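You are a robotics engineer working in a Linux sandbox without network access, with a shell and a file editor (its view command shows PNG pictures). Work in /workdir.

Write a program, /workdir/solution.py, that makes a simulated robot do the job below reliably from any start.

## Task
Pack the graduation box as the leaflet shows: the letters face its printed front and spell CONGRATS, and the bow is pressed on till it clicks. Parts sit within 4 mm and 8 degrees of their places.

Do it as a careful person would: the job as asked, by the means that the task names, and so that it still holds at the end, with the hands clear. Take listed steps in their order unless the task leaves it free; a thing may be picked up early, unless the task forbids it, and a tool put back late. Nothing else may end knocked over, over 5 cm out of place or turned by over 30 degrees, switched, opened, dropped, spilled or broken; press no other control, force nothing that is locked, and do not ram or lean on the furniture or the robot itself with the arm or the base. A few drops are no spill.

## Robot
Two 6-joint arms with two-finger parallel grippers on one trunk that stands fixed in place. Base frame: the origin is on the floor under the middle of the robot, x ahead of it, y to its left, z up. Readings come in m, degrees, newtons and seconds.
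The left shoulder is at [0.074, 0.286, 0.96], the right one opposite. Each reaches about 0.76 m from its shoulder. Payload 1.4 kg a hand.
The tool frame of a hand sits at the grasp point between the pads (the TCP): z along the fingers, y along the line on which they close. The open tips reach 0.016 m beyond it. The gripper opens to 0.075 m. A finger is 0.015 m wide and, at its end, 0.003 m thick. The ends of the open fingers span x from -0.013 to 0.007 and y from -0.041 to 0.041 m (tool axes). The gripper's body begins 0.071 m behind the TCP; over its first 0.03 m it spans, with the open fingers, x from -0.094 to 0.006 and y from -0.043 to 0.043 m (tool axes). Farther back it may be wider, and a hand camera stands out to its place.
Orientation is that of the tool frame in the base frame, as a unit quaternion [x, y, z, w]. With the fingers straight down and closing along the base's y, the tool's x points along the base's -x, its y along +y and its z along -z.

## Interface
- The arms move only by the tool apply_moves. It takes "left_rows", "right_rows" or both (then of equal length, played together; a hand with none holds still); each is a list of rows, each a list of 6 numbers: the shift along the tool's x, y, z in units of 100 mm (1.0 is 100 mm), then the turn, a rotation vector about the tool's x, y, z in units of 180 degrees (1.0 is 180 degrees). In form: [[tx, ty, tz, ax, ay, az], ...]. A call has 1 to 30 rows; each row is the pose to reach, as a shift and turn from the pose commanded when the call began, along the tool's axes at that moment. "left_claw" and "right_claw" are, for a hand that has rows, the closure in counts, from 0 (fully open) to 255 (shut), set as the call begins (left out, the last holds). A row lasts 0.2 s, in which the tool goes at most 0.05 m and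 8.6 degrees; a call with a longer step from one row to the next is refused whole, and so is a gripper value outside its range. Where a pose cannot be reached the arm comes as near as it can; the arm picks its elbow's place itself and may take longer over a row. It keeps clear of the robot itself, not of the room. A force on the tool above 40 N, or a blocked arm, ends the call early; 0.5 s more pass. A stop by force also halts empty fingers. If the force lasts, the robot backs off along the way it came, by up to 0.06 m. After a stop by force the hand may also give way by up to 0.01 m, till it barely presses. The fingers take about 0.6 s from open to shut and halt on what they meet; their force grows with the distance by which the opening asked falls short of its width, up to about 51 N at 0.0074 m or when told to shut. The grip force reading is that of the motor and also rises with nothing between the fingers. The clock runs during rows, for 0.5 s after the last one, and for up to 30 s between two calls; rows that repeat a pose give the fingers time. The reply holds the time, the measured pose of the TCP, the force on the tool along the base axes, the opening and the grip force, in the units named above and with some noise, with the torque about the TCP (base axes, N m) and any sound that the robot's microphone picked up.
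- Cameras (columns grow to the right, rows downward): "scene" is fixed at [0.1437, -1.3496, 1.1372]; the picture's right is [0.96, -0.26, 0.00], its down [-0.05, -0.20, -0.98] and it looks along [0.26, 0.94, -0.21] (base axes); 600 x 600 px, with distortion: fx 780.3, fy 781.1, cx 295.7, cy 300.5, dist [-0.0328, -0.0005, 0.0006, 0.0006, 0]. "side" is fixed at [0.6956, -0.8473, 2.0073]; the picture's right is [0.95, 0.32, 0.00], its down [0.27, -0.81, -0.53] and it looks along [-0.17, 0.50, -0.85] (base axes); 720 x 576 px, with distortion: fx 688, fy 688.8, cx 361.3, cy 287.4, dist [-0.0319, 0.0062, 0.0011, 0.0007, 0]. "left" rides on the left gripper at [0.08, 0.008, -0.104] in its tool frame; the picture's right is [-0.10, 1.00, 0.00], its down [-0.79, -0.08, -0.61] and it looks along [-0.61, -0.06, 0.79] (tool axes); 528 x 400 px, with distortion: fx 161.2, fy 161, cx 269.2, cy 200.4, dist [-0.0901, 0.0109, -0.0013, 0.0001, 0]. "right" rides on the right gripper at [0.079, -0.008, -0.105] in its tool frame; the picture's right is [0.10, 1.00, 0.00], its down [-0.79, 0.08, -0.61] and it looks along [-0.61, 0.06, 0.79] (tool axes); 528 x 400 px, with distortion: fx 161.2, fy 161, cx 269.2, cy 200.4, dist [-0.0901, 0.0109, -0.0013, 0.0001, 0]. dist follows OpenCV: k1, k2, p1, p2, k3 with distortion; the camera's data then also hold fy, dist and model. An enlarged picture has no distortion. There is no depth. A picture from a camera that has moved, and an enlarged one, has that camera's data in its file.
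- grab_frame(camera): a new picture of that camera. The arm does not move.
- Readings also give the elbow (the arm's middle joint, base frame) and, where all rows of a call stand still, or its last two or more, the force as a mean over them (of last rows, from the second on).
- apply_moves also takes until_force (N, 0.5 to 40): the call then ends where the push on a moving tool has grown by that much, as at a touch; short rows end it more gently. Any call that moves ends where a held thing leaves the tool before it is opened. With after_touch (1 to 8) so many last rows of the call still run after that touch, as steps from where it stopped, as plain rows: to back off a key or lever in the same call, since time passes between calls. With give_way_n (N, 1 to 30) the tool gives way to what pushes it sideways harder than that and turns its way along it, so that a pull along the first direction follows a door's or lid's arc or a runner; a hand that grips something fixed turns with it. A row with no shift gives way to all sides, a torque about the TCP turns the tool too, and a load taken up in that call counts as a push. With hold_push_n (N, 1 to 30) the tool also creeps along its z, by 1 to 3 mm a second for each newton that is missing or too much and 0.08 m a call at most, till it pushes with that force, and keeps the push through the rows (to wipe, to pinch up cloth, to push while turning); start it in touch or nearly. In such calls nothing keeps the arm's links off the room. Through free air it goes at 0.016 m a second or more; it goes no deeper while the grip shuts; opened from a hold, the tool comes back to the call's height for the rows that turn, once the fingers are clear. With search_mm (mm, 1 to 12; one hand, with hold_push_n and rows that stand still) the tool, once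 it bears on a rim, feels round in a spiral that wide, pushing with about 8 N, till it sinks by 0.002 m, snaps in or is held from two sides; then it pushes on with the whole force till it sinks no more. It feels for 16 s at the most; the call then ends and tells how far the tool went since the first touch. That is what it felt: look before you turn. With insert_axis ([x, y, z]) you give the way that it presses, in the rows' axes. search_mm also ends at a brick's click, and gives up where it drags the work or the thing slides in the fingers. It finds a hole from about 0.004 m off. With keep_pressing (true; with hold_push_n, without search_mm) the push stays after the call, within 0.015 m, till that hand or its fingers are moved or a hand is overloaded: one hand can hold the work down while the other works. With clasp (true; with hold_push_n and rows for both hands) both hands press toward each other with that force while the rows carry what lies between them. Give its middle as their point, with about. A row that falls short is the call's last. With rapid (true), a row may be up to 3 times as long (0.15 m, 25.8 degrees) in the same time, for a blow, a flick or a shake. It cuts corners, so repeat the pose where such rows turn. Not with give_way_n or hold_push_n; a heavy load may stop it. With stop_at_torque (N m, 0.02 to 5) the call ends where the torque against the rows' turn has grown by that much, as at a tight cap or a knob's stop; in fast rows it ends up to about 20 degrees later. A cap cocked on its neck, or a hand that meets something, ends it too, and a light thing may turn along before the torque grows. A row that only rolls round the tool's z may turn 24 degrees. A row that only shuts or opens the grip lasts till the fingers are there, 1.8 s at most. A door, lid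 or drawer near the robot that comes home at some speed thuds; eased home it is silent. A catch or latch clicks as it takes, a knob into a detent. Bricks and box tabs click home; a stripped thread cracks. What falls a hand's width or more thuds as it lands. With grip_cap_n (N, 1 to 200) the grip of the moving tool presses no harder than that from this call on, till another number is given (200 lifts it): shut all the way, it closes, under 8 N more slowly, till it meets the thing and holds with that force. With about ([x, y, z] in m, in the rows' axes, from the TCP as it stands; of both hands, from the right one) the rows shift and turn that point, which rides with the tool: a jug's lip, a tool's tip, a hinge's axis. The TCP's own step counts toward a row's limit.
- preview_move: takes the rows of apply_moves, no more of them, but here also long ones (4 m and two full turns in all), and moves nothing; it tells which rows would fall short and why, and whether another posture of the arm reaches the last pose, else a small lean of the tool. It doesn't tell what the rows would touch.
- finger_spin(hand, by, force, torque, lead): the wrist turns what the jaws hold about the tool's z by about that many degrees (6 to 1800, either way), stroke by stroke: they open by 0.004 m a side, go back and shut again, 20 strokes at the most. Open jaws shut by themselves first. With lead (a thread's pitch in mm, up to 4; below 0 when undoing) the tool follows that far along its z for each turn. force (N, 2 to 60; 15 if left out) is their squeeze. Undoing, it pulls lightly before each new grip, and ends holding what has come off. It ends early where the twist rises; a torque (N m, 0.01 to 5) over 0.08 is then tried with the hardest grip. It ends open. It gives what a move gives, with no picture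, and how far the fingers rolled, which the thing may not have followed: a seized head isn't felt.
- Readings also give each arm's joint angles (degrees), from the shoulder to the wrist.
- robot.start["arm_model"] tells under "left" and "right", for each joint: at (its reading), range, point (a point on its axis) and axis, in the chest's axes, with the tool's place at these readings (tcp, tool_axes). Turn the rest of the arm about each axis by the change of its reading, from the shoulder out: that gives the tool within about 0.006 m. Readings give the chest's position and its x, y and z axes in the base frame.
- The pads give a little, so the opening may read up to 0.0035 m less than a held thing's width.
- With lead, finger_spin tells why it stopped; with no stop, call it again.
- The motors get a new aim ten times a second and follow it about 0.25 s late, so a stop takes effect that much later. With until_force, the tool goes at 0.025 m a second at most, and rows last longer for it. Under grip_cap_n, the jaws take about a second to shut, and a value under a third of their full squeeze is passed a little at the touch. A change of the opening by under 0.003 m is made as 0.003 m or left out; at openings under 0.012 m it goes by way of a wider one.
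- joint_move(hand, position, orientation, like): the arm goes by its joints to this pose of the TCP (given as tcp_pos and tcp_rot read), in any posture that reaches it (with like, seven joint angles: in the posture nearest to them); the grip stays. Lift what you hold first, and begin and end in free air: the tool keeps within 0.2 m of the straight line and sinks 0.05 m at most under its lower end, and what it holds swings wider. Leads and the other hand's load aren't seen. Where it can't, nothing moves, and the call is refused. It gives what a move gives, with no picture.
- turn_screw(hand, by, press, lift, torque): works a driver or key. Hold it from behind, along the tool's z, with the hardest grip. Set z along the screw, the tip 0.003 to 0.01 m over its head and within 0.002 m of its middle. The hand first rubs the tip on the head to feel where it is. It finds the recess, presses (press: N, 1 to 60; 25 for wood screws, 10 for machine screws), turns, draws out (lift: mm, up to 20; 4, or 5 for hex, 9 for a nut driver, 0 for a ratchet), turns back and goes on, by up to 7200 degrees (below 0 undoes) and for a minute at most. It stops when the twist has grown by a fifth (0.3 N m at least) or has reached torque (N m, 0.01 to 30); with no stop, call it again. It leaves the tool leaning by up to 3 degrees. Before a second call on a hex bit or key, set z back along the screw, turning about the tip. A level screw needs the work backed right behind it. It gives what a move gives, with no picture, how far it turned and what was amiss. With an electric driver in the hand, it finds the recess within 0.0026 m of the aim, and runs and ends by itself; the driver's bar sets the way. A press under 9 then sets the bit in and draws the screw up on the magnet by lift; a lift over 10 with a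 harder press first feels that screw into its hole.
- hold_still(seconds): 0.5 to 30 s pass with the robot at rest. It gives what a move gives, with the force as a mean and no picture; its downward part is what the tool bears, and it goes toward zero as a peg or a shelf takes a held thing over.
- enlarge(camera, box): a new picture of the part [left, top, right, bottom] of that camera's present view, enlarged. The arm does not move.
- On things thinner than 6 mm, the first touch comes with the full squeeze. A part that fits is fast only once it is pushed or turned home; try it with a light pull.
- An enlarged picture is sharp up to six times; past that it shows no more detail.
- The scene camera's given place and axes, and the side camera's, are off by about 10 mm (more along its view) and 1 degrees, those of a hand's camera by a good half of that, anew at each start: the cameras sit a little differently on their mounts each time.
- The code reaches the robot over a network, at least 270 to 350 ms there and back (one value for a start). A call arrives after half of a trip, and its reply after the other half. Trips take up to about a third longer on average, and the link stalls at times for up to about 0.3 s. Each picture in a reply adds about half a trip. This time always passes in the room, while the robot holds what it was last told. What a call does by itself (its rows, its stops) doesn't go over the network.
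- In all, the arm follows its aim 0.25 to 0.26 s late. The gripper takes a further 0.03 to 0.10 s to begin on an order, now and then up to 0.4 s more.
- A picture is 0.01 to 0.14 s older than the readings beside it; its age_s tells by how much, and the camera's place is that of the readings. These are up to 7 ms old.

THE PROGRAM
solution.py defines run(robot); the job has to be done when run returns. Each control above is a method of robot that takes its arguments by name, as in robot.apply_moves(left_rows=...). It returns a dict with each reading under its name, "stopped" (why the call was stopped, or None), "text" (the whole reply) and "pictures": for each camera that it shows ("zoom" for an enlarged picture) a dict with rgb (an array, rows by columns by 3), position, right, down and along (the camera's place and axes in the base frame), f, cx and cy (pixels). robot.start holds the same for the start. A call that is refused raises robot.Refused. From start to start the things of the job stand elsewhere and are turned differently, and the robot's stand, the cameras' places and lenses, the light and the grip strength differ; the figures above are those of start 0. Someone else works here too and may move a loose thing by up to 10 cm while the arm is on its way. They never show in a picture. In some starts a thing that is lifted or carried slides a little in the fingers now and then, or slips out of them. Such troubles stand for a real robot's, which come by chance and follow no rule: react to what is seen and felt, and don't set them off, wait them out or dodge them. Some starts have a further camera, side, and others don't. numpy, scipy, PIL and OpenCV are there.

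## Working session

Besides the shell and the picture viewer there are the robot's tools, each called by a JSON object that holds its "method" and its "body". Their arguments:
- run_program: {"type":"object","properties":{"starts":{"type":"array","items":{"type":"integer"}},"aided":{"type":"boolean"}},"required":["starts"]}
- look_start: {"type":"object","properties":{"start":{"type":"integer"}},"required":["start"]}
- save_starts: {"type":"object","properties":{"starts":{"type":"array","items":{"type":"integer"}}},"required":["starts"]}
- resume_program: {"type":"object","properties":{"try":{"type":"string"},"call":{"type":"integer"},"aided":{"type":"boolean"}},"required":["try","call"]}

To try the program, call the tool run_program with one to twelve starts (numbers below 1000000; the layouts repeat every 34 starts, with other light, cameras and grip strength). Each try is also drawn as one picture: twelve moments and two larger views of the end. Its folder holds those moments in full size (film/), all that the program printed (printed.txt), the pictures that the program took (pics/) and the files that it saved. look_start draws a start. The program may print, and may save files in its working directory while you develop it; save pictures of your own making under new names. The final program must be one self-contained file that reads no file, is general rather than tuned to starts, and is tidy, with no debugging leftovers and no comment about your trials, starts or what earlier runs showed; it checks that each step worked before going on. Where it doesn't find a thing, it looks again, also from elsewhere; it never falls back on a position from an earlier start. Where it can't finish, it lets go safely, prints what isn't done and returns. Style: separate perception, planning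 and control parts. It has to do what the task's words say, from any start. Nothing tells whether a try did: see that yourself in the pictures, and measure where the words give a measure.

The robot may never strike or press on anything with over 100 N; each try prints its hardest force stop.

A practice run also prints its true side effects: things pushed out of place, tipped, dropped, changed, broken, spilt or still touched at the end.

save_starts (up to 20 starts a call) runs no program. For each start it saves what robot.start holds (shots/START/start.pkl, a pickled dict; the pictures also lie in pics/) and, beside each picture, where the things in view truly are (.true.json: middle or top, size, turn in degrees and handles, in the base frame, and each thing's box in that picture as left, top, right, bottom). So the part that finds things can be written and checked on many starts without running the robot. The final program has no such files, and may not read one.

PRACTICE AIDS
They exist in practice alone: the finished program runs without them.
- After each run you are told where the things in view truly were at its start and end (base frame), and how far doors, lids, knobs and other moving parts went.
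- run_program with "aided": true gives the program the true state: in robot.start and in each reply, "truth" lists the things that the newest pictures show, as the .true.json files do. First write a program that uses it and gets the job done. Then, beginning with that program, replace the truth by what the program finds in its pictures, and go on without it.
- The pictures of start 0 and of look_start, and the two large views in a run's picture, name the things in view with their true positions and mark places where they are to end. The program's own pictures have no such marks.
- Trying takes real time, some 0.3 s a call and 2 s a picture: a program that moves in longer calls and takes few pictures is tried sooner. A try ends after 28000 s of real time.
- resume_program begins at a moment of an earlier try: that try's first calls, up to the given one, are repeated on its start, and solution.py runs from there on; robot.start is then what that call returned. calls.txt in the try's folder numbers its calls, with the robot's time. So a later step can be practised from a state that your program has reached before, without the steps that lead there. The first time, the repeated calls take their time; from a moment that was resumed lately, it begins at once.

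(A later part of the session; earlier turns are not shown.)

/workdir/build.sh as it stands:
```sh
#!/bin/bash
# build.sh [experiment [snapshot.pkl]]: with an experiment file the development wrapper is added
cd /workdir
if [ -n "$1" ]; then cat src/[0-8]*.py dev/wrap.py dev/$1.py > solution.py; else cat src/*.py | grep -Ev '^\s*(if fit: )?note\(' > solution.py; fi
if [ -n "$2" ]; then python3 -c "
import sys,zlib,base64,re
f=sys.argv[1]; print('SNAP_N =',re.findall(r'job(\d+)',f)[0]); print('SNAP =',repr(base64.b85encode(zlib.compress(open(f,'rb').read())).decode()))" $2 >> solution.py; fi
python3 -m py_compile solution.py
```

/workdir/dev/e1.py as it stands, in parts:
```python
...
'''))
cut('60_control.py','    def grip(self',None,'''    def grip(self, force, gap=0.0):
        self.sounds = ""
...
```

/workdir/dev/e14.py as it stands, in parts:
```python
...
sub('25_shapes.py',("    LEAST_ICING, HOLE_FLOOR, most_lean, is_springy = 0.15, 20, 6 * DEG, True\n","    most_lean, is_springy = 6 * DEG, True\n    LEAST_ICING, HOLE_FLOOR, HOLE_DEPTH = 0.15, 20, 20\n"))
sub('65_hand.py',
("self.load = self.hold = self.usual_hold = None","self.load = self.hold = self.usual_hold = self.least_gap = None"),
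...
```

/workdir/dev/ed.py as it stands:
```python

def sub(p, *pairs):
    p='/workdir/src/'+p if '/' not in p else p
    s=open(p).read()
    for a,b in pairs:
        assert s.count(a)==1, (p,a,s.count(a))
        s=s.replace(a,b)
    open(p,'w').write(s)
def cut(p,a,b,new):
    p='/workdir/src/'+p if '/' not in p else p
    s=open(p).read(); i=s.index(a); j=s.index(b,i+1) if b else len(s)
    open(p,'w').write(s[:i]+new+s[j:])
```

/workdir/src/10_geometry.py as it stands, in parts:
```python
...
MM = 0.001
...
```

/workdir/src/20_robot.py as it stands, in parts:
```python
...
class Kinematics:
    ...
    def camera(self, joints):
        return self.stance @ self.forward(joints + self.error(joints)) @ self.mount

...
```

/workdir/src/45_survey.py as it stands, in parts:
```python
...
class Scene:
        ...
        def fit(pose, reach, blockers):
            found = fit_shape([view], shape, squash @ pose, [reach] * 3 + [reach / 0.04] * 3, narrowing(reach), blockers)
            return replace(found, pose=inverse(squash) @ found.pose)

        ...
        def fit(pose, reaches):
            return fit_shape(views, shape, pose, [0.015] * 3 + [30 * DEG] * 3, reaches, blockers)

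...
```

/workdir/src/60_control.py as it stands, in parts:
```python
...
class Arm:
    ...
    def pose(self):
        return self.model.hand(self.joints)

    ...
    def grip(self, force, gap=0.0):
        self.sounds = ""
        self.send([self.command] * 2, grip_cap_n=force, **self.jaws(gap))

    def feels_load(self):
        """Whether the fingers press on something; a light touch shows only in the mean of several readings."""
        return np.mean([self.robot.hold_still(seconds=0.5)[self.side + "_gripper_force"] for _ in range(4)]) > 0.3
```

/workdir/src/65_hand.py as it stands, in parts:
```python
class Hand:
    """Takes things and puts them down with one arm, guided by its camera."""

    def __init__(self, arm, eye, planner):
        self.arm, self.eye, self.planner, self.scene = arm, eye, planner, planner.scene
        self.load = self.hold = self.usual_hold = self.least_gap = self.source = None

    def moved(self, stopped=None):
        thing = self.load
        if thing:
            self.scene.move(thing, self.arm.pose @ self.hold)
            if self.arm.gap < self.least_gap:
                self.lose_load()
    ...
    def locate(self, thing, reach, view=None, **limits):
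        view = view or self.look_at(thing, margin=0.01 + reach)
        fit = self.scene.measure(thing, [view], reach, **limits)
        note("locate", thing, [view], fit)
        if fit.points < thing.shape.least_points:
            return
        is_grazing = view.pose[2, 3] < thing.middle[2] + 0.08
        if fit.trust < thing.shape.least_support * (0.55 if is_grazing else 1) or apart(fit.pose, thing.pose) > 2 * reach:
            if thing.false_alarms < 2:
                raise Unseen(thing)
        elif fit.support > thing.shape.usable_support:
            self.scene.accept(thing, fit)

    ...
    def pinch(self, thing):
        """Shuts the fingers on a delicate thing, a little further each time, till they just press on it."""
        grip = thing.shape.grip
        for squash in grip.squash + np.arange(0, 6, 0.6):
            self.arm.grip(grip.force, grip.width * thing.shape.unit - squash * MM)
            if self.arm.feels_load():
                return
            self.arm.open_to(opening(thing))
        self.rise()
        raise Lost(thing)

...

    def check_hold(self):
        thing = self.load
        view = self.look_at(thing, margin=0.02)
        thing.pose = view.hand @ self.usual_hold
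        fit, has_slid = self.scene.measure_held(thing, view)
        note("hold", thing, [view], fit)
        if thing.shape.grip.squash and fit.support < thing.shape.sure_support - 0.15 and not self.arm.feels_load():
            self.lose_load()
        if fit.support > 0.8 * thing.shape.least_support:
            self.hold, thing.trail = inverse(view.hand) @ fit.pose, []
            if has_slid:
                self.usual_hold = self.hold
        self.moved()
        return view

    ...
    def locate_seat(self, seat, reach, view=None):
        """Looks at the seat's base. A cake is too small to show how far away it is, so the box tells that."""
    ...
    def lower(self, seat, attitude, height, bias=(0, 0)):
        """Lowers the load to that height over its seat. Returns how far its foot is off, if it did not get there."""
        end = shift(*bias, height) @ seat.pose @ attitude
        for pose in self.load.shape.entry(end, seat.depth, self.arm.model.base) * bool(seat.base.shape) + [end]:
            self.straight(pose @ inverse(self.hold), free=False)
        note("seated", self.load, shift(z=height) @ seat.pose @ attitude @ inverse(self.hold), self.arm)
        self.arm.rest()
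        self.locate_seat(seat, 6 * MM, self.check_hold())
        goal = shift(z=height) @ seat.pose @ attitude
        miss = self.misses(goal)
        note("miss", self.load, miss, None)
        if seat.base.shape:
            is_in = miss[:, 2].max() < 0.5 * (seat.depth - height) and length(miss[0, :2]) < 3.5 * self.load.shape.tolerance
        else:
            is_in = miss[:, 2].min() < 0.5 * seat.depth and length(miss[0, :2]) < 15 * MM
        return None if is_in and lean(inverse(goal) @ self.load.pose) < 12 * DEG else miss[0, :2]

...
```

```bash
cd /workdir/dev; cp -r ../src ../src_bak_075; python3 - <<'E'
from ed import *
sub('60_control.py',('''    def feels_load(self):
        """Whether the fingers press on something; a light touch shows only in the mean of several readings."""
        return np.mean([self.robot.hold_still(seconds=0.5)[self.side + "_gripper_force"] for _ in range(4)]) > 0.3''',
'''    def squeeze(self):
        """How hard the fingers press; a light touch shows only in the mean of several readings."""
        return np.mean([self.robot.hold_still(seconds=0.5)[self.side + "_gripper_force"] for _ in range(4)])'''))
sub('65_hand.py',
('''            if self.arm.feels_load():
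                return''','''            if self.arm.squeeze() > self.FIRM_TOUCH:
                return'''),
('''    """Takes things and puts them down with one arm, guided by its camera."""
''','''    """Takes things and puts them down with one arm, guided by its camera."""

    NO_TOUCH, FIRM_TOUCH = 0.22, 0.55
'''),
('''    def check_hold(self):''','''    def check_hold(self, is_in_air=True):'''),
('''        if thing.shape.grip.squash and fit.support < thing.shape.sure_support - 0.15 and not self.arm.feels_load():''',
 '''        if is_in_air and thing.shape.grip.squash and fit.support < 0.6 and self.arm.squeeze() < self.NO_TOUCH:'''),
('''self.locate_seat(seat, 6 * MM, self.check_hold())''','''self.locate_seat(seat, 6 * MM, self.check_hold(is_in_air=False))'''),
('''        elif fit.support > thing.shape.usable_support:
''','''        elif fit.support > thing.shape.usable_support and (thing.is_askew or abs(fit.pose[2, 3] - thing.level) < 7 * MM):
'''))
E
cd ..; ./build.sh x7; cat dev/t153.py; cat dev/keep.sh; df -h /workdir | tail -1
```

```text
from off import *
import re
E=[];L=[]
for d in sorted(glob.glob('/workdir/runs/07[2-5]*')):
    if not os.path.exists(d+'/log.pkl'): continue
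    log=undump(d+'/log.pkl')['log']; out=[]; cur=[]
    for n,name,kw,e in log:
        if name=='hold_still':
            s='left' if e['left_finger_gap']<e['right_finger_gap'] else 'right'; cur.append(e[s+'_gripper_force'])
            if len(cur)==4: out.append('%s%.2f'%(tag,np.mean(cur))); cur=[]
        else: tag='' if 'grip_cap_n' in kw else '*'
    print(d[-11:],*out)
#!/bin/bash
cd /workdir; mkdir -p keep
for d in runs/*; do n=$(basename $d); if [ ! -d keep/$n ] && ls $d/pics/*.png >/dev/null 2>&1; then mkdir keep/$n; cp -l $d/pics/*zoom.png keep/$n/ 2>/dev/null; cp -rl $d/film $d/film.png keep/$n/ 2>/dev/null; fi; done
/dev/vda        252G   18G   65G  22% /
```

```bash
cd /workdir/dev; python3 - <<'E'
from ed import *
sub('65_hand.py',('(thing.is_askew or abs(fit.pose[2, 3] - thing.level) < 7 * MM)','(thing.is_askew or fit.pose[2, 3] > thing.level - 7 * MM)'))
E
cd ..; ./build.sh x7
```

```text
(no output)
```

{"method": "run_program", "body": {"starts": [27,28,29,30,31,32,33]}}

```text
start 27: the program ran to its end; ended at 2592 s after 1508 calls; force stops 0; side effects: none; picture: runs/076_start27/film.png
truly, at the start (base frame, m): graduation gift box middle [0.691, -0.015, 0.758], turned -179.0 degrees; card insert middle [0.751, -0.327, 0.763], turned 159.0 degrees; chocolate bite cake middle [0.545, 0.214, 0.765], turned 1.0 degrees; lemon bite cake middle [0.601, 0.463, 0.765], turned -86.0 degrees; red velvet bite cake middle [0.488, -0.066, 0.765], turned -21.0 degrees; lemon bite cake middle [0.591, 0.312, 0.765], turned -66.0 degrees; lemon bite cake middle [0.486, 0.14, 0.765], turned -129.0 degrees; red velvet bite cake middle [0.509, 0.398, 0.765], turned 2.0 degrees; lemon bite cake middle [0.509, 0.29, 0.765], turned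 -159.0 degrees; chocolate bite cake middle [0.573, 0.547, 0.765], turned 115.0 degrees; red letter pick middle [0.443, -0.283, 0.777], turned -98.0 degrees; orange letter pick middle [0.489, -0.343, 0.777], turned -98.0 degrees; yellow letter pick middle [0.458, -0.18, 0.777], turned -98.0 degrees; green letter pick middle [0.504, -0.24, 0.777], turned -98.0 degrees; teal letter pick middle [0.435, -0.335, 0.777], turned -98.0 degrees; blue letter pick middle [0.512, -0.188, 0.777], turned -98.0 degrees
truly, at the end (base frame, m): graduation gift box middle [0.546, 0.124, 0.758], turned 83.0 degrees; card insert middle [0.547, 0.124, 0.767], turned -97.0 degrees; chocolate bite cake middle [0.502, 0.036, 0.769], turned -44.0 degrees; lemon bite cake middle [0.584, 0.151, 0.769], turned 150.0 degrees; red velvet bite cake middle [0.517, 0.161, 0.769], turned -118.0 degrees; lemon bite cake middle [0.571, 0.027, 0.769], turned -153.0 degrees; lemon bite cake middle [0.509, 0.099, 0.769], turned 169.0 degrees; red velvet bite cake middle [0.578, 0.089, 0.769], turned -109.0 degrees; lemon bite cake middle [0.525, 0.221, 0.769], turned 91.0 degrees; chocolate bite cake middle [0.593, 0.212, 0.769], turned -15.0 degrees; red letter pick middle [0.501, 0.034, 0.797], turned -97.0 degrees; orange letter pick middle [0.51, 0.098, 0.797], turned -96.0 degrees; yellow letter pick middle [0.518, 0.16, 0.797], turned -97.0 degrees; green letter pick middle [0.523, 0.222, 0.797], turned -97.0 degrees; teal letter pick middle [0.569, 0.027, 0.797], turned -98.0 degrees; blue letter pick middle [0.578, 0.087, 0.797], turned -97.0 degrees
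[1078] lost box; [1098] lost box; [1118] lost box; [1138] lost box; [1322] lost box; [1503] snap']; DONE

start 28: the program ran to its end; ended at 1600 s after 930 calls; force stops 0; side effects: none; picture: runs/076_start28/film.png
truly, at the start (base frame, m): graduation gift box middle [0.621, -0.007, 0.758], turned -93.0 degrees; card insert middle [0.725, -0.441, 0.763], turned -148.0 degrees; chocolate bite cake middle [0.553, 0.249, 0.765], turned -101.0 degrees; lemon bite cake middle [0.529, 0.179, 0.765], turned 173.0 degrees; red velvet bite cake middle [0.567, 0.394, 0.765], turned 42.0 degrees; lemon bite cake middle [0.461, 0.043, 0.765], turned -1.0 degrees; lemon bite cake middle [0.463, 0.247, 0.765], turned -14.0 degrees; red velvet bite cake middle [0.513, 0.502, 0.765], turned 171.0 degrees; lemon bite cake middle [0.571, -0.217, 0.765], turned 99.0 degrees; chocolate bite cake middle [0.448, 0.172, 0.765], turned 18.0 degrees; red letter pick middle [0.416, -0.32, 0.777], turned -98.0 degrees; orange letter pick middle [0.459, -0.376, 0.777], turned -98.0 degrees; yellow letter pick middle [0.429, -0.223, 0.777], turned -98.0 degrees; green letter pick middle [0.473, -0.279, 0.777], turned -98.0 degrees; teal letter pick middle [0.409, -0.369, 0.777], turned -98.0 degrees; blue letter pick middle [0.48, -0.23, 0.777], turned -98.0 degrees
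truly, at the end (base frame, m): graduation gift box middle [0.505, -0.038, 0.758], turned -94.0 degrees; card insert middle [0.505, -0.039, 0.767], turned -93.0 degrees; chocolate bite cake middle [0.468, -0.124, 0.769], turned -162.0 degrees; lemon bite cake middle [0.471, -0.067, 0.769], turned -161.0 degrees; red velvet bite cake middle [0.536, -0.069, 0.769], turned -26.0 degrees; lemon bite cake middle [0.532, -0.129, 0.769], turned -43.0 degrees; lemon bite cake middle [0.48, 0.051, 0.769], turned -70.0 degrees; red velvet bite cake middle [0.475, -0.008, 0.769], turned 110.0 degrees; lemon bite cake middle [0.54, -0.012, 0.769], turned 110.0 degrees; chocolate bite cake middle [0.541, 0.048, 0.769], turned -15.0 degrees; red letter pick middle [0.543, 0.048, 0.795], turned -94.0 degrees; orange letter pick middle [0.539, -0.012, 0.795], turned -94.0 degrees; yellow letter pick middle [0.537, -0.07, 0.795], turned -94.0 degrees; green letter pick middle [0.531, -0.129, 0.795], turned -94.0 degrees; teal letter pick middle [0.48, 0.049, 0.795], turned -94.0 degrees; blue letter pick middle [0.475, -0.01, 0.795], turned -94.0 degrees
[925] snap']; DONE

start 29: the program ran to its end; ended at 1369 s after 809 calls; force stops 0; side effects: none; picture: runs/076_start29/film.png
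truly, at the start (base frame, m): graduation gift box middle [0.498, -0.078, 0.742], turned -89.0 degrees; card insert middle [0.666, -0.407, 0.747], turned -125.0 degrees; chocolate bite cake middle [0.494, 0.153, 0.75], turned -97.0 degrees; lemon bite cake middle [0.343, 0.483, 0.75], turned -81.0 degrees; red velvet bite cake middle [0.284, 0.099, 0.75], turned -66.0 degrees; lemon bite cake middle [0.452, 0.265, 0.75], turned -90.0 degrees; lemon bite cake middle [0.307, 0.363, 0.75], turned 178.0 degrees; red velvet bite cake middle [0.393, 0.153, 0.75], turned 169.0 degrees; lemon bite cake middle [0.666, -0.039, 0.75], turned -11.0 degrees; chocolate bite cake middle [0.327, 0.235, 0.75], turned 8.0 degrees; red letter pick middle [0.282, -0.297, 0.761], turned -91.0 degrees; orange letter pick middle [0.333, -0.348, 0.761], turned -91.0 degrees; yellow letter pick middle [0.283, -0.197, 0.761], turned -91.0 degrees; green letter pick middle [0.334, -0.248, 0.761], turned -91.0 degrees; teal letter pick middle [0.281, -0.348, 0.761], turned -91.0 degrees; blue letter pick middle [0.335, -0.198, 0.761], turned -91.0 degrees
truly, at the end (base frame, m): graduation gift box middle [0.423, -0.048, 0.742], turned -65.0 degrees; card insert middle [0.423, -0.047, 0.751], turned -65.0 degrees; chocolate bite cake middle [0.432, -0.141, 0.754], turned -149.0 degrees; lemon bite cake middle [0.441, -0.007, 0.754], turned -178.0 degrees; red velvet bite cake middle [0.38, -0.035, 0.754], turned -58.0 degrees; lemon bite cake middle [0.491, -0.115, 0.754], turned -102.0 degrees; lemon bite cake middle [0.356, 0.02, 0.754], turned 136.0 degrees; red velvet bite cake middle [0.465, -0.059, 0.754], turned 169.0 degrees; lemon bite cake middle [0.407, -0.089, 0.754], turned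 1.0 degrees; chocolate bite cake middle [0.416, 0.049, 0.754], turned -12.0 degrees; red letter pick middle [0.416, 0.048, 0.78], turned -65.0 degrees; orange letter pick middle [0.44, -0.007, 0.78], turned -65.0 degrees; yellow letter pick middle [0.467, -0.059, 0.78], turned -66.0 degrees; green letter pick middle [0.491, -0.115, 0.78], turned -66.0 degrees; teal letter pick middle [0.357, 0.02, 0.78], turned -65.0 degrees; blue letter pick middle [0.38, -0.035, 0.78], turned -65.0 degrees
[804] snap']; DONE

start 30: the program ran to its end; ended at 3850 s after 2184 calls; force stops 0; side effects: none; picture: runs/076_start30/film.png
truly, at the start (base frame, m): graduation gift box middle [0.686, 0.054, 0.76], turned 16.0 degrees; card insert middle [0.748, -0.329, 0.765], turned -20.0 degrees; chocolate bite cake middle [0.534, 0.388, 0.768], turned -76.0 degrees; lemon bite cake middle [0.474, 0.452, 0.768], turned -89.0 degrees; red velvet bite cake middle [0.458, 0.176, 0.768], turned -24.0 degrees; lemon bite cake middle [0.569, 0.213, 0.768], turned -171.0 degrees; lemon bite cake middle [0.666, 0.556, 0.768], turned 151.0 degrees; red velvet bite cake middle [0.468, 0.284, 0.768], turned 99.0 degrees; lemon bite cake middle [0.754, 0.224, 0.768], turned 46.0 degrees; chocolate bite cake middle [0.511, 0.539, 0.768], turned -162.0 degrees; red letter pick middle [0.499, -0.294, 0.78], turned -93.0 degrees; orange letter pick middle [0.55, -0.349, 0.78], turned -93.0 degrees; yellow letter pick middle [0.504, -0.19, 0.78], turned -93.0 degrees; green letter pick middle [0.556, -0.245, 0.78], turned -93.0 degrees; teal letter pick middle [0.496, -0.346, 0.78], turned -93.0 degrees; blue letter pick middle [0.558, -0.193, 0.78], turned -93.0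 degrees
truly, at the end (base frame, m): graduation gift box middle [0.527, 0.051, 0.76], turned 86.0 degrees; card insert middle [0.528, 0.052, 0.769], turned 87.0 degrees; chocolate bite cake middle [0.568, 0.142, 0.772], turned -75.0 degrees; lemon bite cake middle [0.491, 0.023, 0.772], turned -147.0 degrees; red velvet bite cake middle [0.56, 0.02, 0.772], turned -58.0 degrees; lemon bite cake middle [0.5, 0.146, 0.772], turned 170.0 degrees; lemon bite cake middle [0.558, -0.042, 0.772], turned 106.0 degrees; red velvet bite cake middle [0.495, 0.084, 0.772], turned 81.0 degrees; lemon bite cake middle [0.563, 0.082, 0.772], turned 62.0 degrees; chocolate bite cake middle [0.488, -0.038, 0.772], turned 123.0 degrees; red letter pick middle [0.488, -0.038, 0.799], turned -93.0 degrees; orange letter pick middle [0.491, 0.023, 0.799], turned -94.0 degrees; yellow letter pick middle [0.497, 0.085, 0.799], turned -94.0 degrees; green letter pick middle [0.5, 0.147, 0.799], turned -91.0 degrees; teal letter pick middle [0.558, -0.043, 0.799], turned -94.0 degrees; blue letter pick middle [0.559, 0.02, 0.799], turned -94.0 degrees
[894] lost box; [1373] lost box; [1398] lost box; [1423] lost box; [1454] lost box; [1479] lost box; [1504] lost box; [1529] lost box; [1578] lost box; [1603] lost box; [1628] lost box; [2179] snap']; DONE

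start 31: the program ran to its end; ended at 1667 s after 969 calls; force stops 0; side effects: none; picture: runs/076_start31/film.png
truly, at the start (base frame, m): graduation gift box middle [0.507, -0.035, 0.749], turned -84.0 degrees; card insert middle [0.699, -0.456, 0.754], turned 60.0 degrees; chocolate bite cake middle [0.286, 0.388, 0.756], turned 126.0 degrees; lemon bite cake middle [0.32, 0.317, 0.756], turned 76.0 degrees; red velvet bite cake middle [0.352, -0.049, 0.756], turned -151.0 degrees; lemon bite cake middle [0.318, 0.193, 0.756], turned -153.0 degrees; lemon bite cake middle [0.254, 0.272, 0.756], turned -2.0 degrees; red velvet bite cake middle [0.421, 0.411, 0.756], turned 174.0 degrees; lemon bite cake middle [0.623, 0.078, 0.756], turned 88.0 degrees; chocolate bite cake middle [0.359, 0.05, 0.756], turned -130.0 degrees; red letter pick middle [0.361, -0.404, 0.768], turned -81.0 degrees; orange letter pick middle [0.419, -0.444, 0.768], turned -81.0 degrees; yellow letter pick middle [0.345, -0.307, 0.768], turned -81.0 degrees; green letter pick middle [0.404, -0.347, 0.768], turned -81.0 degrees; teal letter pick middle [0.369, -0.452, 0.768], turned -81.0 degrees; blue letter pick middle [0.396, -0.299, 0.768], turned -81.0 degrees
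truly, at the end (base frame, m): graduation gift box middle [0.48, -0.115, 0.749], turned -77.0 degrees; card insert middle [0.481, -0.115, 0.758], turned 103.0 degrees; chocolate bite cake middle [0.471, -0.208, 0.76], turned 36.0 degrees; lemon bite cake middle [0.531, -0.193, 0.76], turned -23.0 degrees; red velvet bite cake middle [0.518, -0.136, 0.76], turned 171.0 degrees; lemon bite cake middle [0.506, -0.079, 0.76], turned -162.0 degrees; lemon bite cake middle [0.431, -0.037, 0.76], turned 34.0 degrees; red velvet bite cake middle [0.442, -0.094, 0.76], turned 125.0 degrees; lemon bite cake middle [0.456, -0.151, 0.76], turned 125.0 degrees; chocolate bite cake middle [0.491, -0.022, 0.76], turned -144.0 degrees; red letter pick middle [0.491, -0.021, 0.786], turned -77.0 degrees; orange letter pick middle [0.507, -0.078, 0.786], turned -77.0 degrees; yellow letter pick middle [0.517, -0.136, 0.786], turned -77.0 degrees; green letter pick middle [0.531, -0.193, 0.786], turned -77.0 degrees; teal letter pick middle [0.431, -0.038, 0.786], turned -77.0 degrees; blue letter pick middle [0.441, -0.094, 0.786], turned -77.0 degrees
[99] the held thing left th; [99] lost insert; [380] lost lemon cake; [964] snap']; DONE

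start 32: the program ran to its end; ended at 1701 s after 963 calls; force stops 0; side effects: none; picture: runs/076_start32/film.png
truly, at the start (base frame, m): graduation gift box middle [0.665, -0.029, 0.744], turned 94.0 degrees; card insert middle [0.749, -0.416, 0.749], turned -26.0 degrees; chocolate bite cake middle [0.494, 0.247, 0.751], turned -102.0 degrees; lemon bite cake middle [0.4, 0.447, 0.751], turned 43.0 degrees; red velvet bite cake middle [0.55, 0.153, 0.751], turned 89.0 degrees; lemon bite cake middle [0.468, 0.057, 0.751], turned -134.0 degrees; lemon bite cake middle [0.484, 0.324, 0.751], turned 13.0 degrees; red velvet bite cake middle [0.528, 0.43, 0.751], turned -132.0 degrees; lemon bite cake middle [0.487, -0.145, 0.751], turned 51.0 degrees; chocolate bite cake middle [0.422, 0.172, 0.751], turned -43.0 degrees; red letter pick middle [0.488, -0.338, 0.763], turned -56.0 degrees; orange letter pick middle [0.558, -0.351, 0.763], turned -56.0 degrees; yellow letter pick middle [0.433, -0.255, 0.763], turned -56.0 degrees; green letter pick middle [0.503, -0.268, 0.763], turned -56.0 degrees; teal letter pick middle [0.515, -0.379, 0.763], turned -56.0 degrees; blue letter pick middle [0.476, -0.227, 0.763], turned -56.0 degrees
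truly, at the end (base frame, m): graduation gift box middle [0.489, -0.03, 0.744], turned 93.0 degrees; card insert middle [0.489, -0.031, 0.752], turned 94.0 degrees; chocolate bite cake middle [0.517, 0.061, 0.755], turned -154.0 degrees; lemon bite cake middle [0.528, -0.117, 0.755], turned -22.0 degrees; red velvet bite cake middle [0.523, -0.059, 0.755], turned 75.0 degrees; lemon bite cake middle [0.452, 0.056, 0.755], turned -156.0 degrees; lemon bite cake middle [0.521, 0.002, 0.755], turned 13.0 degrees; red velvet bite cake middle [0.454, -0.003, 0.755], turned 173.0 degrees; lemon bite cake middle [0.458, -0.063, 0.755], turned 71.0 degrees; chocolate bite cake middle [0.462, -0.122, 0.755], turned -64.0 degrees; red letter pick middle [0.462, -0.122, 0.781], turned -86.0 degrees; orange letter pick middle [0.46, -0.063, 0.781], turned -86.0 degrees; yellow letter pick middle [0.455, -0.003, 0.781], turned -87.0 degrees; green letter pick middle [0.452, 0.055, 0.781], turned -86.0 degrees; teal letter pick middle [0.527, -0.118, 0.781], turned -87.0 degrees; blue letter pick middle [0.523, -0.057, 0.781], turned -86.0 degrees
[153] lost lemon cake; [958] snap']; DONE

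start 33: the program ran to its end; ended at 1620 s after 960 calls; force stops 0; side effects: none; picture: runs/076_start33/film.png
truly, at the start (base frame, m): graduation gift box middle [0.629, 0.025, 0.759], turned -89.0 degrees; card insert middle [0.776, -0.326, 0.764], turned 88.0 degrees; chocolate bite cake middle [0.489, 0.153, 0.767], turned -137.0 degrees; lemon bite cake middle [0.577, 0.533, 0.767], turned -168.0 degrees; red velvet bite cake middle [0.759, 0.216, 0.767], turned 124.0 degrees; lemon bite cake middle [0.501, 0.56, 0.767], turned -160.0 degrees; lemon bite cake middle [0.475, 0.284, 0.767], turned -1.0 degrees; red velvet bite cake middle [0.491, 0.361, 0.767], turned -6.0 degrees; lemon bite cake middle [0.565, 0.272, 0.767], turned -94.0 degrees; chocolate bite cake middle [0.49, 0.451, 0.767], turned 101.0 degrees; red letter pick middle [0.464, -0.285, 0.779], turned -83.0 degrees; orange letter pick middle [0.524, -0.329, 0.779], turned -83.0 degrees; yellow letter pick middle [0.451, -0.183, 0.779], turned -83.0 degrees; green letter pick middle [0.511, -0.227, 0.779], turned -83.0 degrees; teal letter pick middle [0.47, -0.336, 0.779], turned -83.0 degrees; blue letter pick middle [0.505, -0.176, 0.779], turned -83.0 degrees
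truly, at the end (base frame, m): graduation gift box middle [0.512, 0.03, 0.759], turned -89.0 degrees; card insert middle [0.512, 0.031, 0.768], turned 91.0 degrees; chocolate bite cake middle [0.545, 0.124, 0.771], turned -157.0 degrees; lemon bite cake middle [0.548, -0.06, 0.771], turned 105.0 degrees; red velvet bite cake middle [0.478, 0.062, 0.771], turned 145.0 degrees; lemon bite cake middle [0.546, 0.063, 0.771], turned 157.0 degrees; lemon bite cake middle [0.478, 0.123, 0.771], turned -54.0 degrees; red velvet bite cake middle [0.545, 0.001, 0.771], turned -72.0 degrees; lemon bite cake middle [0.478, 0.0, 0.771], turned -126.0 degrees; chocolate bite cake middle [0.481, -0.062, 0.771], turned 69.0 degrees; red letter pick middle [0.545, 0.123, 0.798], turned -89.0 degrees; orange letter pick middle [0.546, 0.063, 0.798], turned -90.0 degrees; yellow letter pick middle [0.547, 0.001, 0.798], turned -90.0 degrees; green letter pick middle [0.548, -0.061, 0.798], turned -90.0 degrees; teal letter pick middle [0.477, 0.124, 0.798], turned -88.0 degrees; blue letter pick middle [0.479, 0.063, 0.798], turned -88.0 degrees
[196] the held thing left th; [197] lost insert; [483] lost chocolate cake; [955] snap']; DONE
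```

```bash
cd /workdir; ls runs | tail -8; ls runs/076_start30 | head -50; cat dev/o.sh; diff -r src src_bak_075 | head -40
```

```text
075_start26
076_start27
076_start28
076_start29
076_start30
076_start31
076_start32
076_start33
calls.txt
film
film.png
job1012.pkl
job1064.pkl
job1122.pkl
job1154.pkl
job1192.pkl
job1269.pkl
job1303.pkl
job1337.pkl
job1812.pkl
job1923.pkl
job1975.pkl
job2019.pkl
job2107.pkl
job2138.pkl
job2164.pkl
job238.pkl
job255.pkl
job272.pkl
job289.pkl
job306.pkl
job323.pkl
job359.pkl
job393.pkl
job424.pkl
job455.pkl
job486.pkl
job531.pkl
job565.pkl
job598.pkl
job676.pkl
job723.pkl
job770.pkl
job817.pkl
job864.pkl
job88.pkl
job954.pkl
log.pkl
out.txt
pics
printed.txt
solution.py
#!/bin/bash
# o.sh run start from to
awk -v a=$3 -v b=$4 '{ if (match($0,/\[[0-9]+\]/)) n=substr($0,RSTART+1,RLENGTH-2)+0; if (n>=a && n<=b) print }' /workdir/runs/$(printf %03d $1)_start$2/out.txt | sed -E 's/ +/ /g; s/stopped in row//; s/; the comma.*//' | cut -c1-${5:-120}
diff -r src/60_control.py src_bak_075/60_control.py
171,173c171,173
<     def squeeze(self):
<         """How hard the fingers press; a light touch shows only in the mean of several readings."""
<         return np.mean([self.robot.hold_still(seconds=0.5)[self.side + "_gripper_force"] for _ in range(4)])
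---
>     def feels_load(self):
>         """Whether the fingers press on something; a light touch shows only in the mean of several readings."""
>         return np.mean([self.robot.hold_still(seconds=0.5)[self.side + "_gripper_force"] for _ in range(4)]) > 0.3
diff -r src/65_hand.py src_bak_075/65_hand.py
6,7d5
<     NO_TOUCH, FIRM_TOUCH = 0.22, 0.55
< 
72c70
<         elif fit.support > thing.shape.usable_support and (thing.is_askew or fit.pose[2, 3] > thing.level - 7 * MM):
---
>         elif fit.support > thing.shape.usable_support:
137c135
<             if self.arm.squeeze() > self.FIRM_TOUCH:
---
>             if self.arm.feels_load():
158c156
<     def check_hold(self, is_in_air=True):
---
>     def check_hold(self):
164c162
<         if is_in_air and thing.shape.grip.squash and fit.support < 0.6 and self.arm.squeeze() < self.NO_TOUCH:
---
>         if thing.shape.grip.squash and fit.support < thing.shape.sure_support - 0.15 and not self.arm.feels_load():
221c219
<         self.locate_seat(seat, 6 * MM, self.check_hold(is_in_air=False))
---
>         self.locate_seat(seat, 6 * MM, self.check_hold())
```

```bash
cd /workdir; grep -E "^==|LOST|result|stand" runs/076_start30/out.txt | cut -c1-90 | tr '\n' ';' | cut -c1-6000
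```

```text
== bow left tilt 16 cost 1.0 lean 0 hand 16 -> table lean 0;== box left tilt 32 cost 1.4 ;== lemon cake left tilt 24 cost 1.9 lean 0 hand 24 -> table lean 0;== box left tilt 32 cost 0.9 ;== red velvet cake left tilt 24 cost 2.6 lean 0 hand 24 -> table lean 0;== box left tilt 28 cost 0.8 ;[238] result  insert     -368.7 -242.6  -3.2 yaw 73.8 False;[255] result  insert     -369.8 -242.1  -2.8 yaw 74.1 False;[272] result  insert     -372.3 -240.4  -3.0 yaw 75.1 False;[289] result  insert     -420.5 -225.1  -3.2 yaw -89.9 False;[306] result  insert     -429.7 -217.4  -3.0 yaw -87.9 False;[323] result  insert     -440.5 -207.4  -3.1 yaw -88.0 False;== insert right tilt 44 cost 11.9 ;[359] result  insert       0.6   0.3  -1.0 yaw -0.0 True;== chocolate cake left tilt 28 cost 1.4 ;[393] result  chocolate    1.9   0.6   0.3 yaw 15.6 True;== lemon cake left tilt 24 cost 1.6 ;[424] result  lemon cake   1.6   0.3  -0.2 yaw 15.1 True;== red velvet cake left tilt 16 cost 0.7 ;[455] result  red velvet   1.0   0.4  -0.1 yaw 60.3 True;== lemon cake left tilt 24 cost 1.4 ;[486] result  lemon cake   0.9   0.2  -0.4 yaw 60.6 True;== lemon cake left tilt 54 cost 7.0 ;[531] result  lemon cake  -2.8  -5.9  -1.3 yaw 58.0 False;== lemon cake right tilt 32 cost 2.8 ;[565] result  lemon cake  -0.6   0.5  -0.4 yaw 44.8 True;== red velvet cake left tilt 32 cost 2.0 ;[598] result  red velvet   1.0  -0.2  -0.3 yaw 59.7 True;== lemon cake left tilt 54 cost 15.3 ;[676] result  lemon cake 448.4  98.2   1.3 yaw -57.6 False;== lemon cake left tilt 32 cost 2.1 ;[723] result  lemon cake 205.3 128.1   1.7 yaw -87.0 False;== lemon cake left tilt 32 cost 2.0 ;[770] result  lemon cake 206.4 128.7   1.5 yaw -87.3 False;== lemon cake left tilt 32 cost 2.1 ;[817] result  lemon cake 446.2 112.7   3.1 yaw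 -56.0 False;== lemon cake left tilt 32 cost 2.0 ;[864] result  lemon cake 205.4 128.6   2.2 yaw -86.7 False;== lemon cake left tilt 32 cost 2.0 ;[894] LOST box;== chocolate cake left tilt 24 cost 1.7 ;[954] result  chocolate    0.6   1.6  -0.9 yaw 89.6 True;== pick G right tilt 24 cost 6.7 ;[1012] result  pick G     -184.0  -3.4   1.1 yaw 1.4 False;== pick G left tilt 28 cost 2.6 ;[1064] result  pick G       0.5   0.5   0.8 yaw 2.2 True;== pick N right tilt 32 cost 8.8 ;[1122] result  pick N      -0.7  -4.7   0.1 yaw -1.2 True;== pick O right tilt 28 cost 2.4 ;[1154] result  pick O       0.3  -0.2   0.5 yaw -0.9 True;== pick C right tilt 20 cost 1.3 ;[1192] result  pick C       1.6  -1.0   0.3 yaw 0.4 True;== pick S right tilt 32 cost 12.3 ;[1269] result  pick S     -124.3  -2.9   0.8 yaw -2.9 False;== pick S left tilt 28 cost 3.8 ;[1303] result  pick S      -1.0  -1.5   0.5 yaw 0.7 True;== pick T right tilt 28 cost 12.5 ;[1337] result  pick T     -124.0   2.0   1.0 yaw -0.8 False;== pick T left tilt 36 cost 9.8 ;[1373] LOST box;[1398] LOST box;[1423] LOST box;[1454] LOST box;[1479] LOST box;[1504] LOST box;[1529] LOST box;[1578] LOST box;[1603] LOST box;[1628] LOST box;== pick T left tilt 28 cost 3.7 ;[1812] result  pick T       0.9  -1.1   0.4 yaw -30.2 False;== pick T left tilt 28 cost 2.5 ;[1923] result  pick T       0.0   1.9   0.3 yaw -0.3 True;== pick A right tilt 32 cost 8.8 ;[1975] result  pick A       0.4  -0.9   0.5 yaw -0.9 True;== pick R right tilt 28 cost 2.5 ;[2019] result  pick R      -1.2  -0.4  -1.0 yaw -0.1 True;[2024] stand   pick C       2.3  -0.3 yaw 0.3 ;[2025] stand   pick O       1.2   0.7 yaw -0.1 ;[2026] stand   pick N       2.3  -2.7 yaw 0.2 ;[2027] stand   pick G      -0.1  -0.7 yaw 1.9 ;[2028] stand   pick R       0.5   3.7 yaw 0.2 ;[2029]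 stand   pick A       2.3   0.5 yaw -0.5 ;[2030] stand   pick T       1.5   2.1 yaw -0.5 ;[2031] stand   pick S      -0.1  -0.4 yaw -0.6 ;== pick N left tilt 20 cost 0.5 ;== pick R right tilt 36 cost 1.4 ;[2072] stand   pick C       2.3  -0.1 yaw 0.2 ;[2073] stand   pick O       1.2   0.8 yaw -0.1 ;[2074] stand   pick N       0.4  -1.7 yaw 0.0 ;[2075] stand   pick G       0.0  -0.6 yaw 1.9 ;[2076] stand   pick R       0.9  -1.9 yaw -0.6 ;[2077] stand   pick A       2.3   0.7 yaw -0.4 ;[2078] stand   pick T       1.4   2.2 yaw -0.4 ;[2079] stand   pick S      -0.1  -0.4 yaw -0.6 ;== lid left tilt 54 cost 14.2 lean 0 hand 54 -> table lean 0;[2107] result  lid        340.9  -2.7  -2.2 yaw 4.9 False;== lid left tilt 20 cost 4.1 ;[2138] result  lid         -1.8   0.4   0.6 yaw -0.0 True;== bow left tilt 28 cost 1.4 ;[2164] result  bow          1.0  -1.1  -0.1 yaw -75.1 True;
```

```bash
cd /workdir/dev; ./o.sh 76 30 676 725 100; echo; ./o.sh 76 30 1338 1400 100
```

```text
[676] locate lemon cake sup 0.73 n 244 d -1.2 4.6 1.1 | -0.1 1.1 12.6
[676] result lemon cake 448.4 98.2 1.3 yaw -57.6 False
== lemon cake left tilt 32 cost 2.1 
[680] locate lemon cake sup 0.90 n 216 d 0.7 -0.2 1.3 | 0.2 0.0 -0.7
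[682] locate lemon cake sup 0.72 n 288 d -0.4 -0.2 -1.3 | -0.1 0.7 -0.1
[684] down lemon cake err -1.5 0.5 -1.0 | 0.1 0.1 0.0 gap 62.1 grip 0.2 F -0.7 -0.5 0.9 J3 88
[686] locate lemon cake sup 0.67 n 286 d -1.2 -0.4 0.7 | -0.1 0.4 0.0
[691] gripped lemon cake err -0.0 -0.3 -1.4 | -0.1 0.1 -0.2 gap 44.3 grip 0.4 F -0.4 0.5 -0.5 J3 88
[696] hold lemon cake sup 0.66 n 208 d 1.8 -0.4 -0.2 | -0.3 -0.3 -0.3
[697] locate box sup 0.89 n 112 d -8.1 -6.2 -1.9 | 0.1 0.0 1.1
[697] miss lemon cake max 11.3 z 52.1 52.1
[698] hover lemon cake err -0.8 0.7 -0.5 | 0.0 0.3 0.1 gap 42.4 grip 1.2 F -0.3 0.0 0.8 J3 69
[700] hold lemon cake sup 0.77 n 208 d 1.8 0.2 -0.1 | 0.4 -0.5 0.2
[701] locate box sup 0.87 n 67 d 3.8 2.7 0.2 | 0.1 0.0 -0.1
[701] miss lemon cake max 4.6 z -0.7 -0.7
[703] hover lemon cake err 1.2 -0.2 0.8 | 0.1 -0.3 -0.1 gap 42.4 grip 1.2 F 0.9 0.3 0.7 J3 68
[705] hold lemon cake sup 0.78 n 206 d 1.9 0.4 -0.2 | 0.6 -0.4 0.7
[706] locate box sup 0.73 n 60 d -0.2 -0.4 0.0 | 0.1 -0.0 0.2
[706] miss lemon cake max 1.8 z 0.9 0.9
[707] seated lemon cake err 6.0 0.4 7.6 | -0.1 -1.6 -0.0 gap 42.4 grip 1.6 F -0.7 -0.2 1.7 J3 70
[709] hold lemon cake sup 0.71 n 154 d -0.8 1.2 9.7 | 2.9 -0.3 -0.8
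[709] miss lemon cake max 3.3 z 15.3 15.3
[714] hold lemon cake sup 0.80 n 188 d 0.5 -0.1 1.5 | -0.5 -3.5 0.3
[714] miss lemon cake max 1.5 z 51.9 51.9
[715] hover lemon cake err 0.7 -0.1 -0.1 | -0.1 -0.3 -0.1 gap 42.4 grip 0.5 F -2.8 -1.1 0.1 J3 119
[717] hold lemon cake sup 0.69 n 184 d 0.5 0.1 1.4 | -0.2 -3.3 0.6
[717] miss lemon cake max 0.8 z -0.3 -0.3
[718] seated lemon cake err 0.0 -0.1 0.0 | -0.2 -0.2 -0.1 gap 42.4 grip 0.6 F -0.3 -0.4 0.9 J3 120
[720] hold lemon cake sup 0.75 n 175 d -0.7 0.1 0.4 | 0.0 0.1 0.3
[720] miss lemon cake max 1.1 z -1.2 -1.2
[723] locate lemon cake sup 0.73 n 289 d 0.7 0.1 -0.1 | 0.2 0.8 -0.0
[723] result lemon cake 205.3 128.1 1.7 yaw -87.0 False
== lemon cake left tilt 32 cost 2.0 

[1343] locate pick T sup 1.00 n 93 d 1.1 0.7 1.2 | -0.1 -0.1 0.3
[1345] locate pick T sup 0.99 n 123 d -0.4 1.1 0.0 | 0.0 -0.3 0.2
[1347] down pick T err -0.2 -0.8 -1.1 | -0.2 0.0 0.1 gap 45.1 grip 0.1 F -0.3 0.5 0.9 J3 43
[1349] locate pick T sup 0.97 n 77 d -1.1 -1.3 -0.8 | -0.4 -0.0 -0.2
[1350] gripped pick T err 0.4 2.0 -0.2 | 0.1 0.0 0.5 gap 28.6 grip 7.5 F -0.1 0.1 2.0 J3 43
[1355] hold pick T sup 0.85 n 123 d -0.2 -2.3 -0.1 | -3.5 1.6 0.1
[1356] locate box sup 0.93 n 85 d 8.5 5.9 -5.6 | -0.1 0.1 -0.1
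[1357] locate lemon cake sup 0.44 n 176 d -3.5 -6.1 1.6 | -0.9 0.0 -2.8
[1357] miss pick T max 5.1 z 24.7 24.7
[1358] hover pick T err -1.6 0.2 -1.6 | -0.0 0.2 -0.2 gap 28.6 grip 7.5 F -0.3 -0.4 1.7 J3 74
[1360] hold pick T sup 0.89 n 128 d -1.7 -1.9 -0.1 | -2.8 3.9 0.5
[1361] locate box sup 0.79 n 76 d -3.9 -2.2 3.2 | -0.1 0.1 -0.1
[1362] locate lemon cake sup 0.43 n 61 d 1.7 3.8 -0.7 | 0.1 0.1 4.0
[1362] miss pick T max 3.9 z -4.6 -4.6
[1364] hover pick T err 1.7 -0.1 0.8 | 0.1 0.1 -0.0 gap 28.6 grip 7.7 F 0.0 -0.7 0.8 J3 77
[1366] hold pick T sup 0.80 n 127 d -1.9 -1.9 -0.2 | -2.8 4.1 0.4
[1367] locate box sup 0.89 n 62 d 5.5 3.2 -2.7 | 0.0 0.0 0.1
[1368] locate lemon cake sup 0.35 n 79 d 1.3 -0.3 -0.6 | 0.2 0.0 1.8
[1368] miss pick T max 6.8 z 3.7 3.7
[1370] hover pick T err -0.7 0.3 -0.6 | -0.0 -0.4 0.1 gap 28.6 grip 7.2 F 0.7 0.1 0.8 J3 78
[1372] hold pick T sup 0.88 n 127 d -2.6 -1.9 -0.1 | -2.8 5.1 -0.2
[1373] locate box sup 0.77 n 57 d -14.5 -7.8 7.7 | -0.2 0.0 -0.3
[1373] LOST box
[1380] again box sup 0.98 n 228 d -4.2 -5.9 -0.8 | -0.1 0.1 -1.0
[1386] hold pick T sup 0.76 n 126 d -2.0 -2.0 -0.1 | -3.1 4.1 0.1
[1387] locate box sup 0.99 n 111 d -0.6 2.4 0.8 | 0.0 -0.1 0.6
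[1388] locate lemon cake sup 0.61 n 292 d 0.7 7.0 -0.0 | -0.1 0.0 1.0
[1388] miss pick T max 9.2 z 152.1 152.1
[1389] hover pick T err -1.9 0.1 -2.9 | 0.2 0.2 -0.0 gap 28.6 grip 7.7 F 0.4 -0.2 1.5 J3 79
[1391] hold pick T sup 0.84 n 127 d -3.5 -1.9 -0.0 | -2.8 6.4 -0.2
[1392] locate box sup 0.95 n 55 d 8.1 6.4 -5.9 | 0.0 0.1 -0.1
[1393] locate lemon cake sup 0.30 n 63 d -0.1 -6.7 -0.1 | -0.0 0.0 18.1
[1393] miss pick T max 12.4 z 2.8 2.8
[1395] hover pick T err 0.3 -0.2 0.5 | 0.0 0.1 0.1 gap 28.6 grip 7.7 F 0.7 1.1 0.9 J3 81
[1397] hold pick T sup 0.90 n 124 d 1.7 -0.0 -0.0 | 0.0 -2.3 0.6
[1398] locate box sup 0.62 n 65 d -6.0 -3.2 3.3 | -0.1 0.1 -0.1
[1398] LOST box
```

```bash
cd /workdir/dev; cat vv.py; grep -E "^==|LOST|result" ../runs/076_start27/out.txt | cut -c1-70 | sed -E 's/ +/ /g' | tr '\n' ';' | cut -c1-4000
```

```text
# vv.py run cols start:call ... : overlays of noted fits, found edge points green, missing red
from off import *
n=int(sys.argv[1]); cols=int(sys.argv[2]); up=1.2 if cols<4 else 0.9; ims=[]; Rs={}
for a in sys.argv[3:]:
    st,c=map(int,a.split(':')); R=Rs[st]=Rs.get(st) or Run(n,st)
    ns=[x for x in R.notes if 'calls' in x and x['calls'][-1]==c]; v=R.view(c); items=[]; lab=a
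    for x in ns[-1:]:
        pose=x['fit'].pose; bl=[Thing('',s,p) for s,p in x['blockers']]; lab+=' %s %.2f %.2f'%(x['kind'],x['fit'].support,getattr(x['fit'],'weakest',0))
        if isinstance(x['shape'],Box) and not any(isinstance(b.shape,Lid) and apart(b.pose,pose)<0.1 for b in bl): x['shape']=Box(x['shape'].unit/MM)
        for p,nn,col in visible_contour(v,x['shape'],pose,bl):
            px,d=v.project(carry(pose,p)); e,f=find_edges(v,col,px,nn,max(2.5,MM*v.focal/d.mean())); f&=length(e-px)<2*(0.35+v.focal/d*MM/6)
            items+=[(p[f],pose,(0,255,0)),(p[~f],pose,(0,0,255))]
    ims.append(overlay(v,items,up,lab))
show(ims,cols,int(528*up),int(400*up))
== red velvet cake right tilt 24 cost 1.9 lean 0 hand 24 -> table lean;== bow left tilt 28 cost 2.5 lean 0 hand 27 -> table lean 0;== box right tilt 32 cost 2.9 ;== insert right tilt 54 cost 15.1 lean 0 hand 54 -> table lean 0;[211] result insert -164.8 338.2 -3.6 yaw 52.5 False;== insert right tilt 36 cost 6.3 ;[244] result insert -1.6 -1.2 -0.6 yaw 0.1 True;== chocolate cake left tilt 20 cost 10.1 lean 0 hand 20 -> table lean ;[274] result chocolate 255.4 -243.3 -4.1 yaw 8.5 False;== chocolate cake right tilt 54 cost 8.1 ;[308] result chocolate -0.1 -1.7 -0.1 yaw 30.6 True;== lemon cake right tilt 36 cost 4.3 ;[339] result lemon cake 0.6 0.9 -0.7 yaw 14.7 True;== red velvet cake right tilt 28 cost 1.3 ;[388] result red velvet -1.8 -1.4 -2.6 yaw -0.2 True;== lemon cake left tilt 32 cost 1.7 ;[421] result lemon cake -1.4 -0.5 -1.0 yaw -14.9 True;== lemon cake left tilt 28 cost 12.8 lean 0 hand 27 -> table lean 0;[449] result lemon cake 256.7 -174.3 -4.6 yaw 6.9 False;== lemon cake right tilt 54 cost 9.2 ;[483] result lemon cake 1.3 0.3 -1.5 yaw 14.9 True;== red velvet cake left tilt 44 cost 9.1 ;[532] result red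 velvet 286.7 -394.8 -4.3 yaw -6.3 False;== red velvet cake left tilt 44 cost 8.0 ;[563] result red velvet 1.2 0.8 0.6 yaw -30.7 True;== lemon cake left tilt 40 cost 3.7 ;[599] result lemon cake -2.7 0.7 -0.5 yaw -45.1 True;== chocolate cake left tilt 36 cost 2.7 ;[635] result chocolate -1.4 -0.4 -1.0 yaw -30.3 True;== box right tilt 28 cost 0.8 ;== bow left tilt 28 cost 2.3 lean 0 hand 27 -> table lean 0;== box right tilt 40 cost 1.7 ;== bow left tilt 28 cost 2.0 lean 0 hand 27 -> table lean 0;== box left tilt 24 cost 0.9 ;== pick G right tilt 28 cost 7.3 ;[780] result pick G -121.7 2.5 0.5 yaw 1.2 False;== pick G left tilt 28 cost 2.9 ;[841] result pick G 0.3 2.1 0.1 yaw -0.1 True;== pick N right tilt 32 cost 7.2 ;[887] result pick N 0.3 -1.1 0.9 yaw -0.2 True;== pick O right tilt 28 cost 2.5 ;[919] result pick O -0.0 0.1 0.4 yaw 0.6 True;== pick C right tilt 28 cost 1.6 ;[963] result pick C 0.8 -0.6 0.3 yaw 0.4 True;== pick S right tilt 36 cost 20.1 ;[1022] result pick S -122.0 -2.8 0.0 yaw 0.2 False;== pick S left tilt 32 cost 9.3 ;[1062] result pick S -1.7 0.2 0.3 yaw 0.6 True;== box left tilt 20 cost 1.1 ;[1078] LOST box;== box left tilt 20 cost 1.1 ;[1098] LOST box;== box left tilt 20 cost 1.1 ;[1118] LOST box;== box left tilt 20 cost 1.2 ;[1138] LOST box;== pick T right tilt 48 cost 19.9 ;[1183] result pick T 0.4 -0.9 -0.5 yaw 0.1 True;== pick A right tilt 40 cost 12.7 ;[1215] result pick A 0.1 -0.9 0.1 yaw 0.5 True;== pick R right tilt 32 cost 6.5 ;[1265] result pick R 0.4 -1.3 -0.9 yaw 3.0 True;== pick R right tilt 44 cost 1.7 ;== box left tilt 20 cost 1.1 ;[1322] LOST box;== bow left tilt 28 cost 1.9 lean 0 hand 27 -> table lean 0;== box left tilt 20 cost 1.4 ;== lid left tilt 62 cost 28.6 lean 0 hand 62 -> table lean 0;[1392] result lid 332.9 -57.7 -2.9 yaw 39.7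 False;== bow left tilt 24 cost 1.5 lean 0 hand 24 -> table lean 0;== box left tilt 20 cost 1.3 ;== lid left tilt 36 cost 16.9 ;[1463] result lid 0.6 -0.4 -1.2 yaw -0.3 True;== bow left tilt 28 cost 1.4 ;[1489] result bow 0.6 1.1 1.6 yaw 89.8 True;
```

```bash
cd /workdir/dev; sed -i 's/x\[.shape.\]=Box(x\[.shape.\].unit\/MM)$/x["shape"]=Box(x["shape"].unit\/MM); (any(isinstance(b.shape,Insert) and apart(b.pose,pose)<0.05 for b in bl)) and x["shape"].fill()/' vv.py; python3 vv.py 76 3 30:697 30:701 30:706 30:1356 30:1361 30:1373 30:1387 30:1392 30:1398
```

```text
(no output)
```

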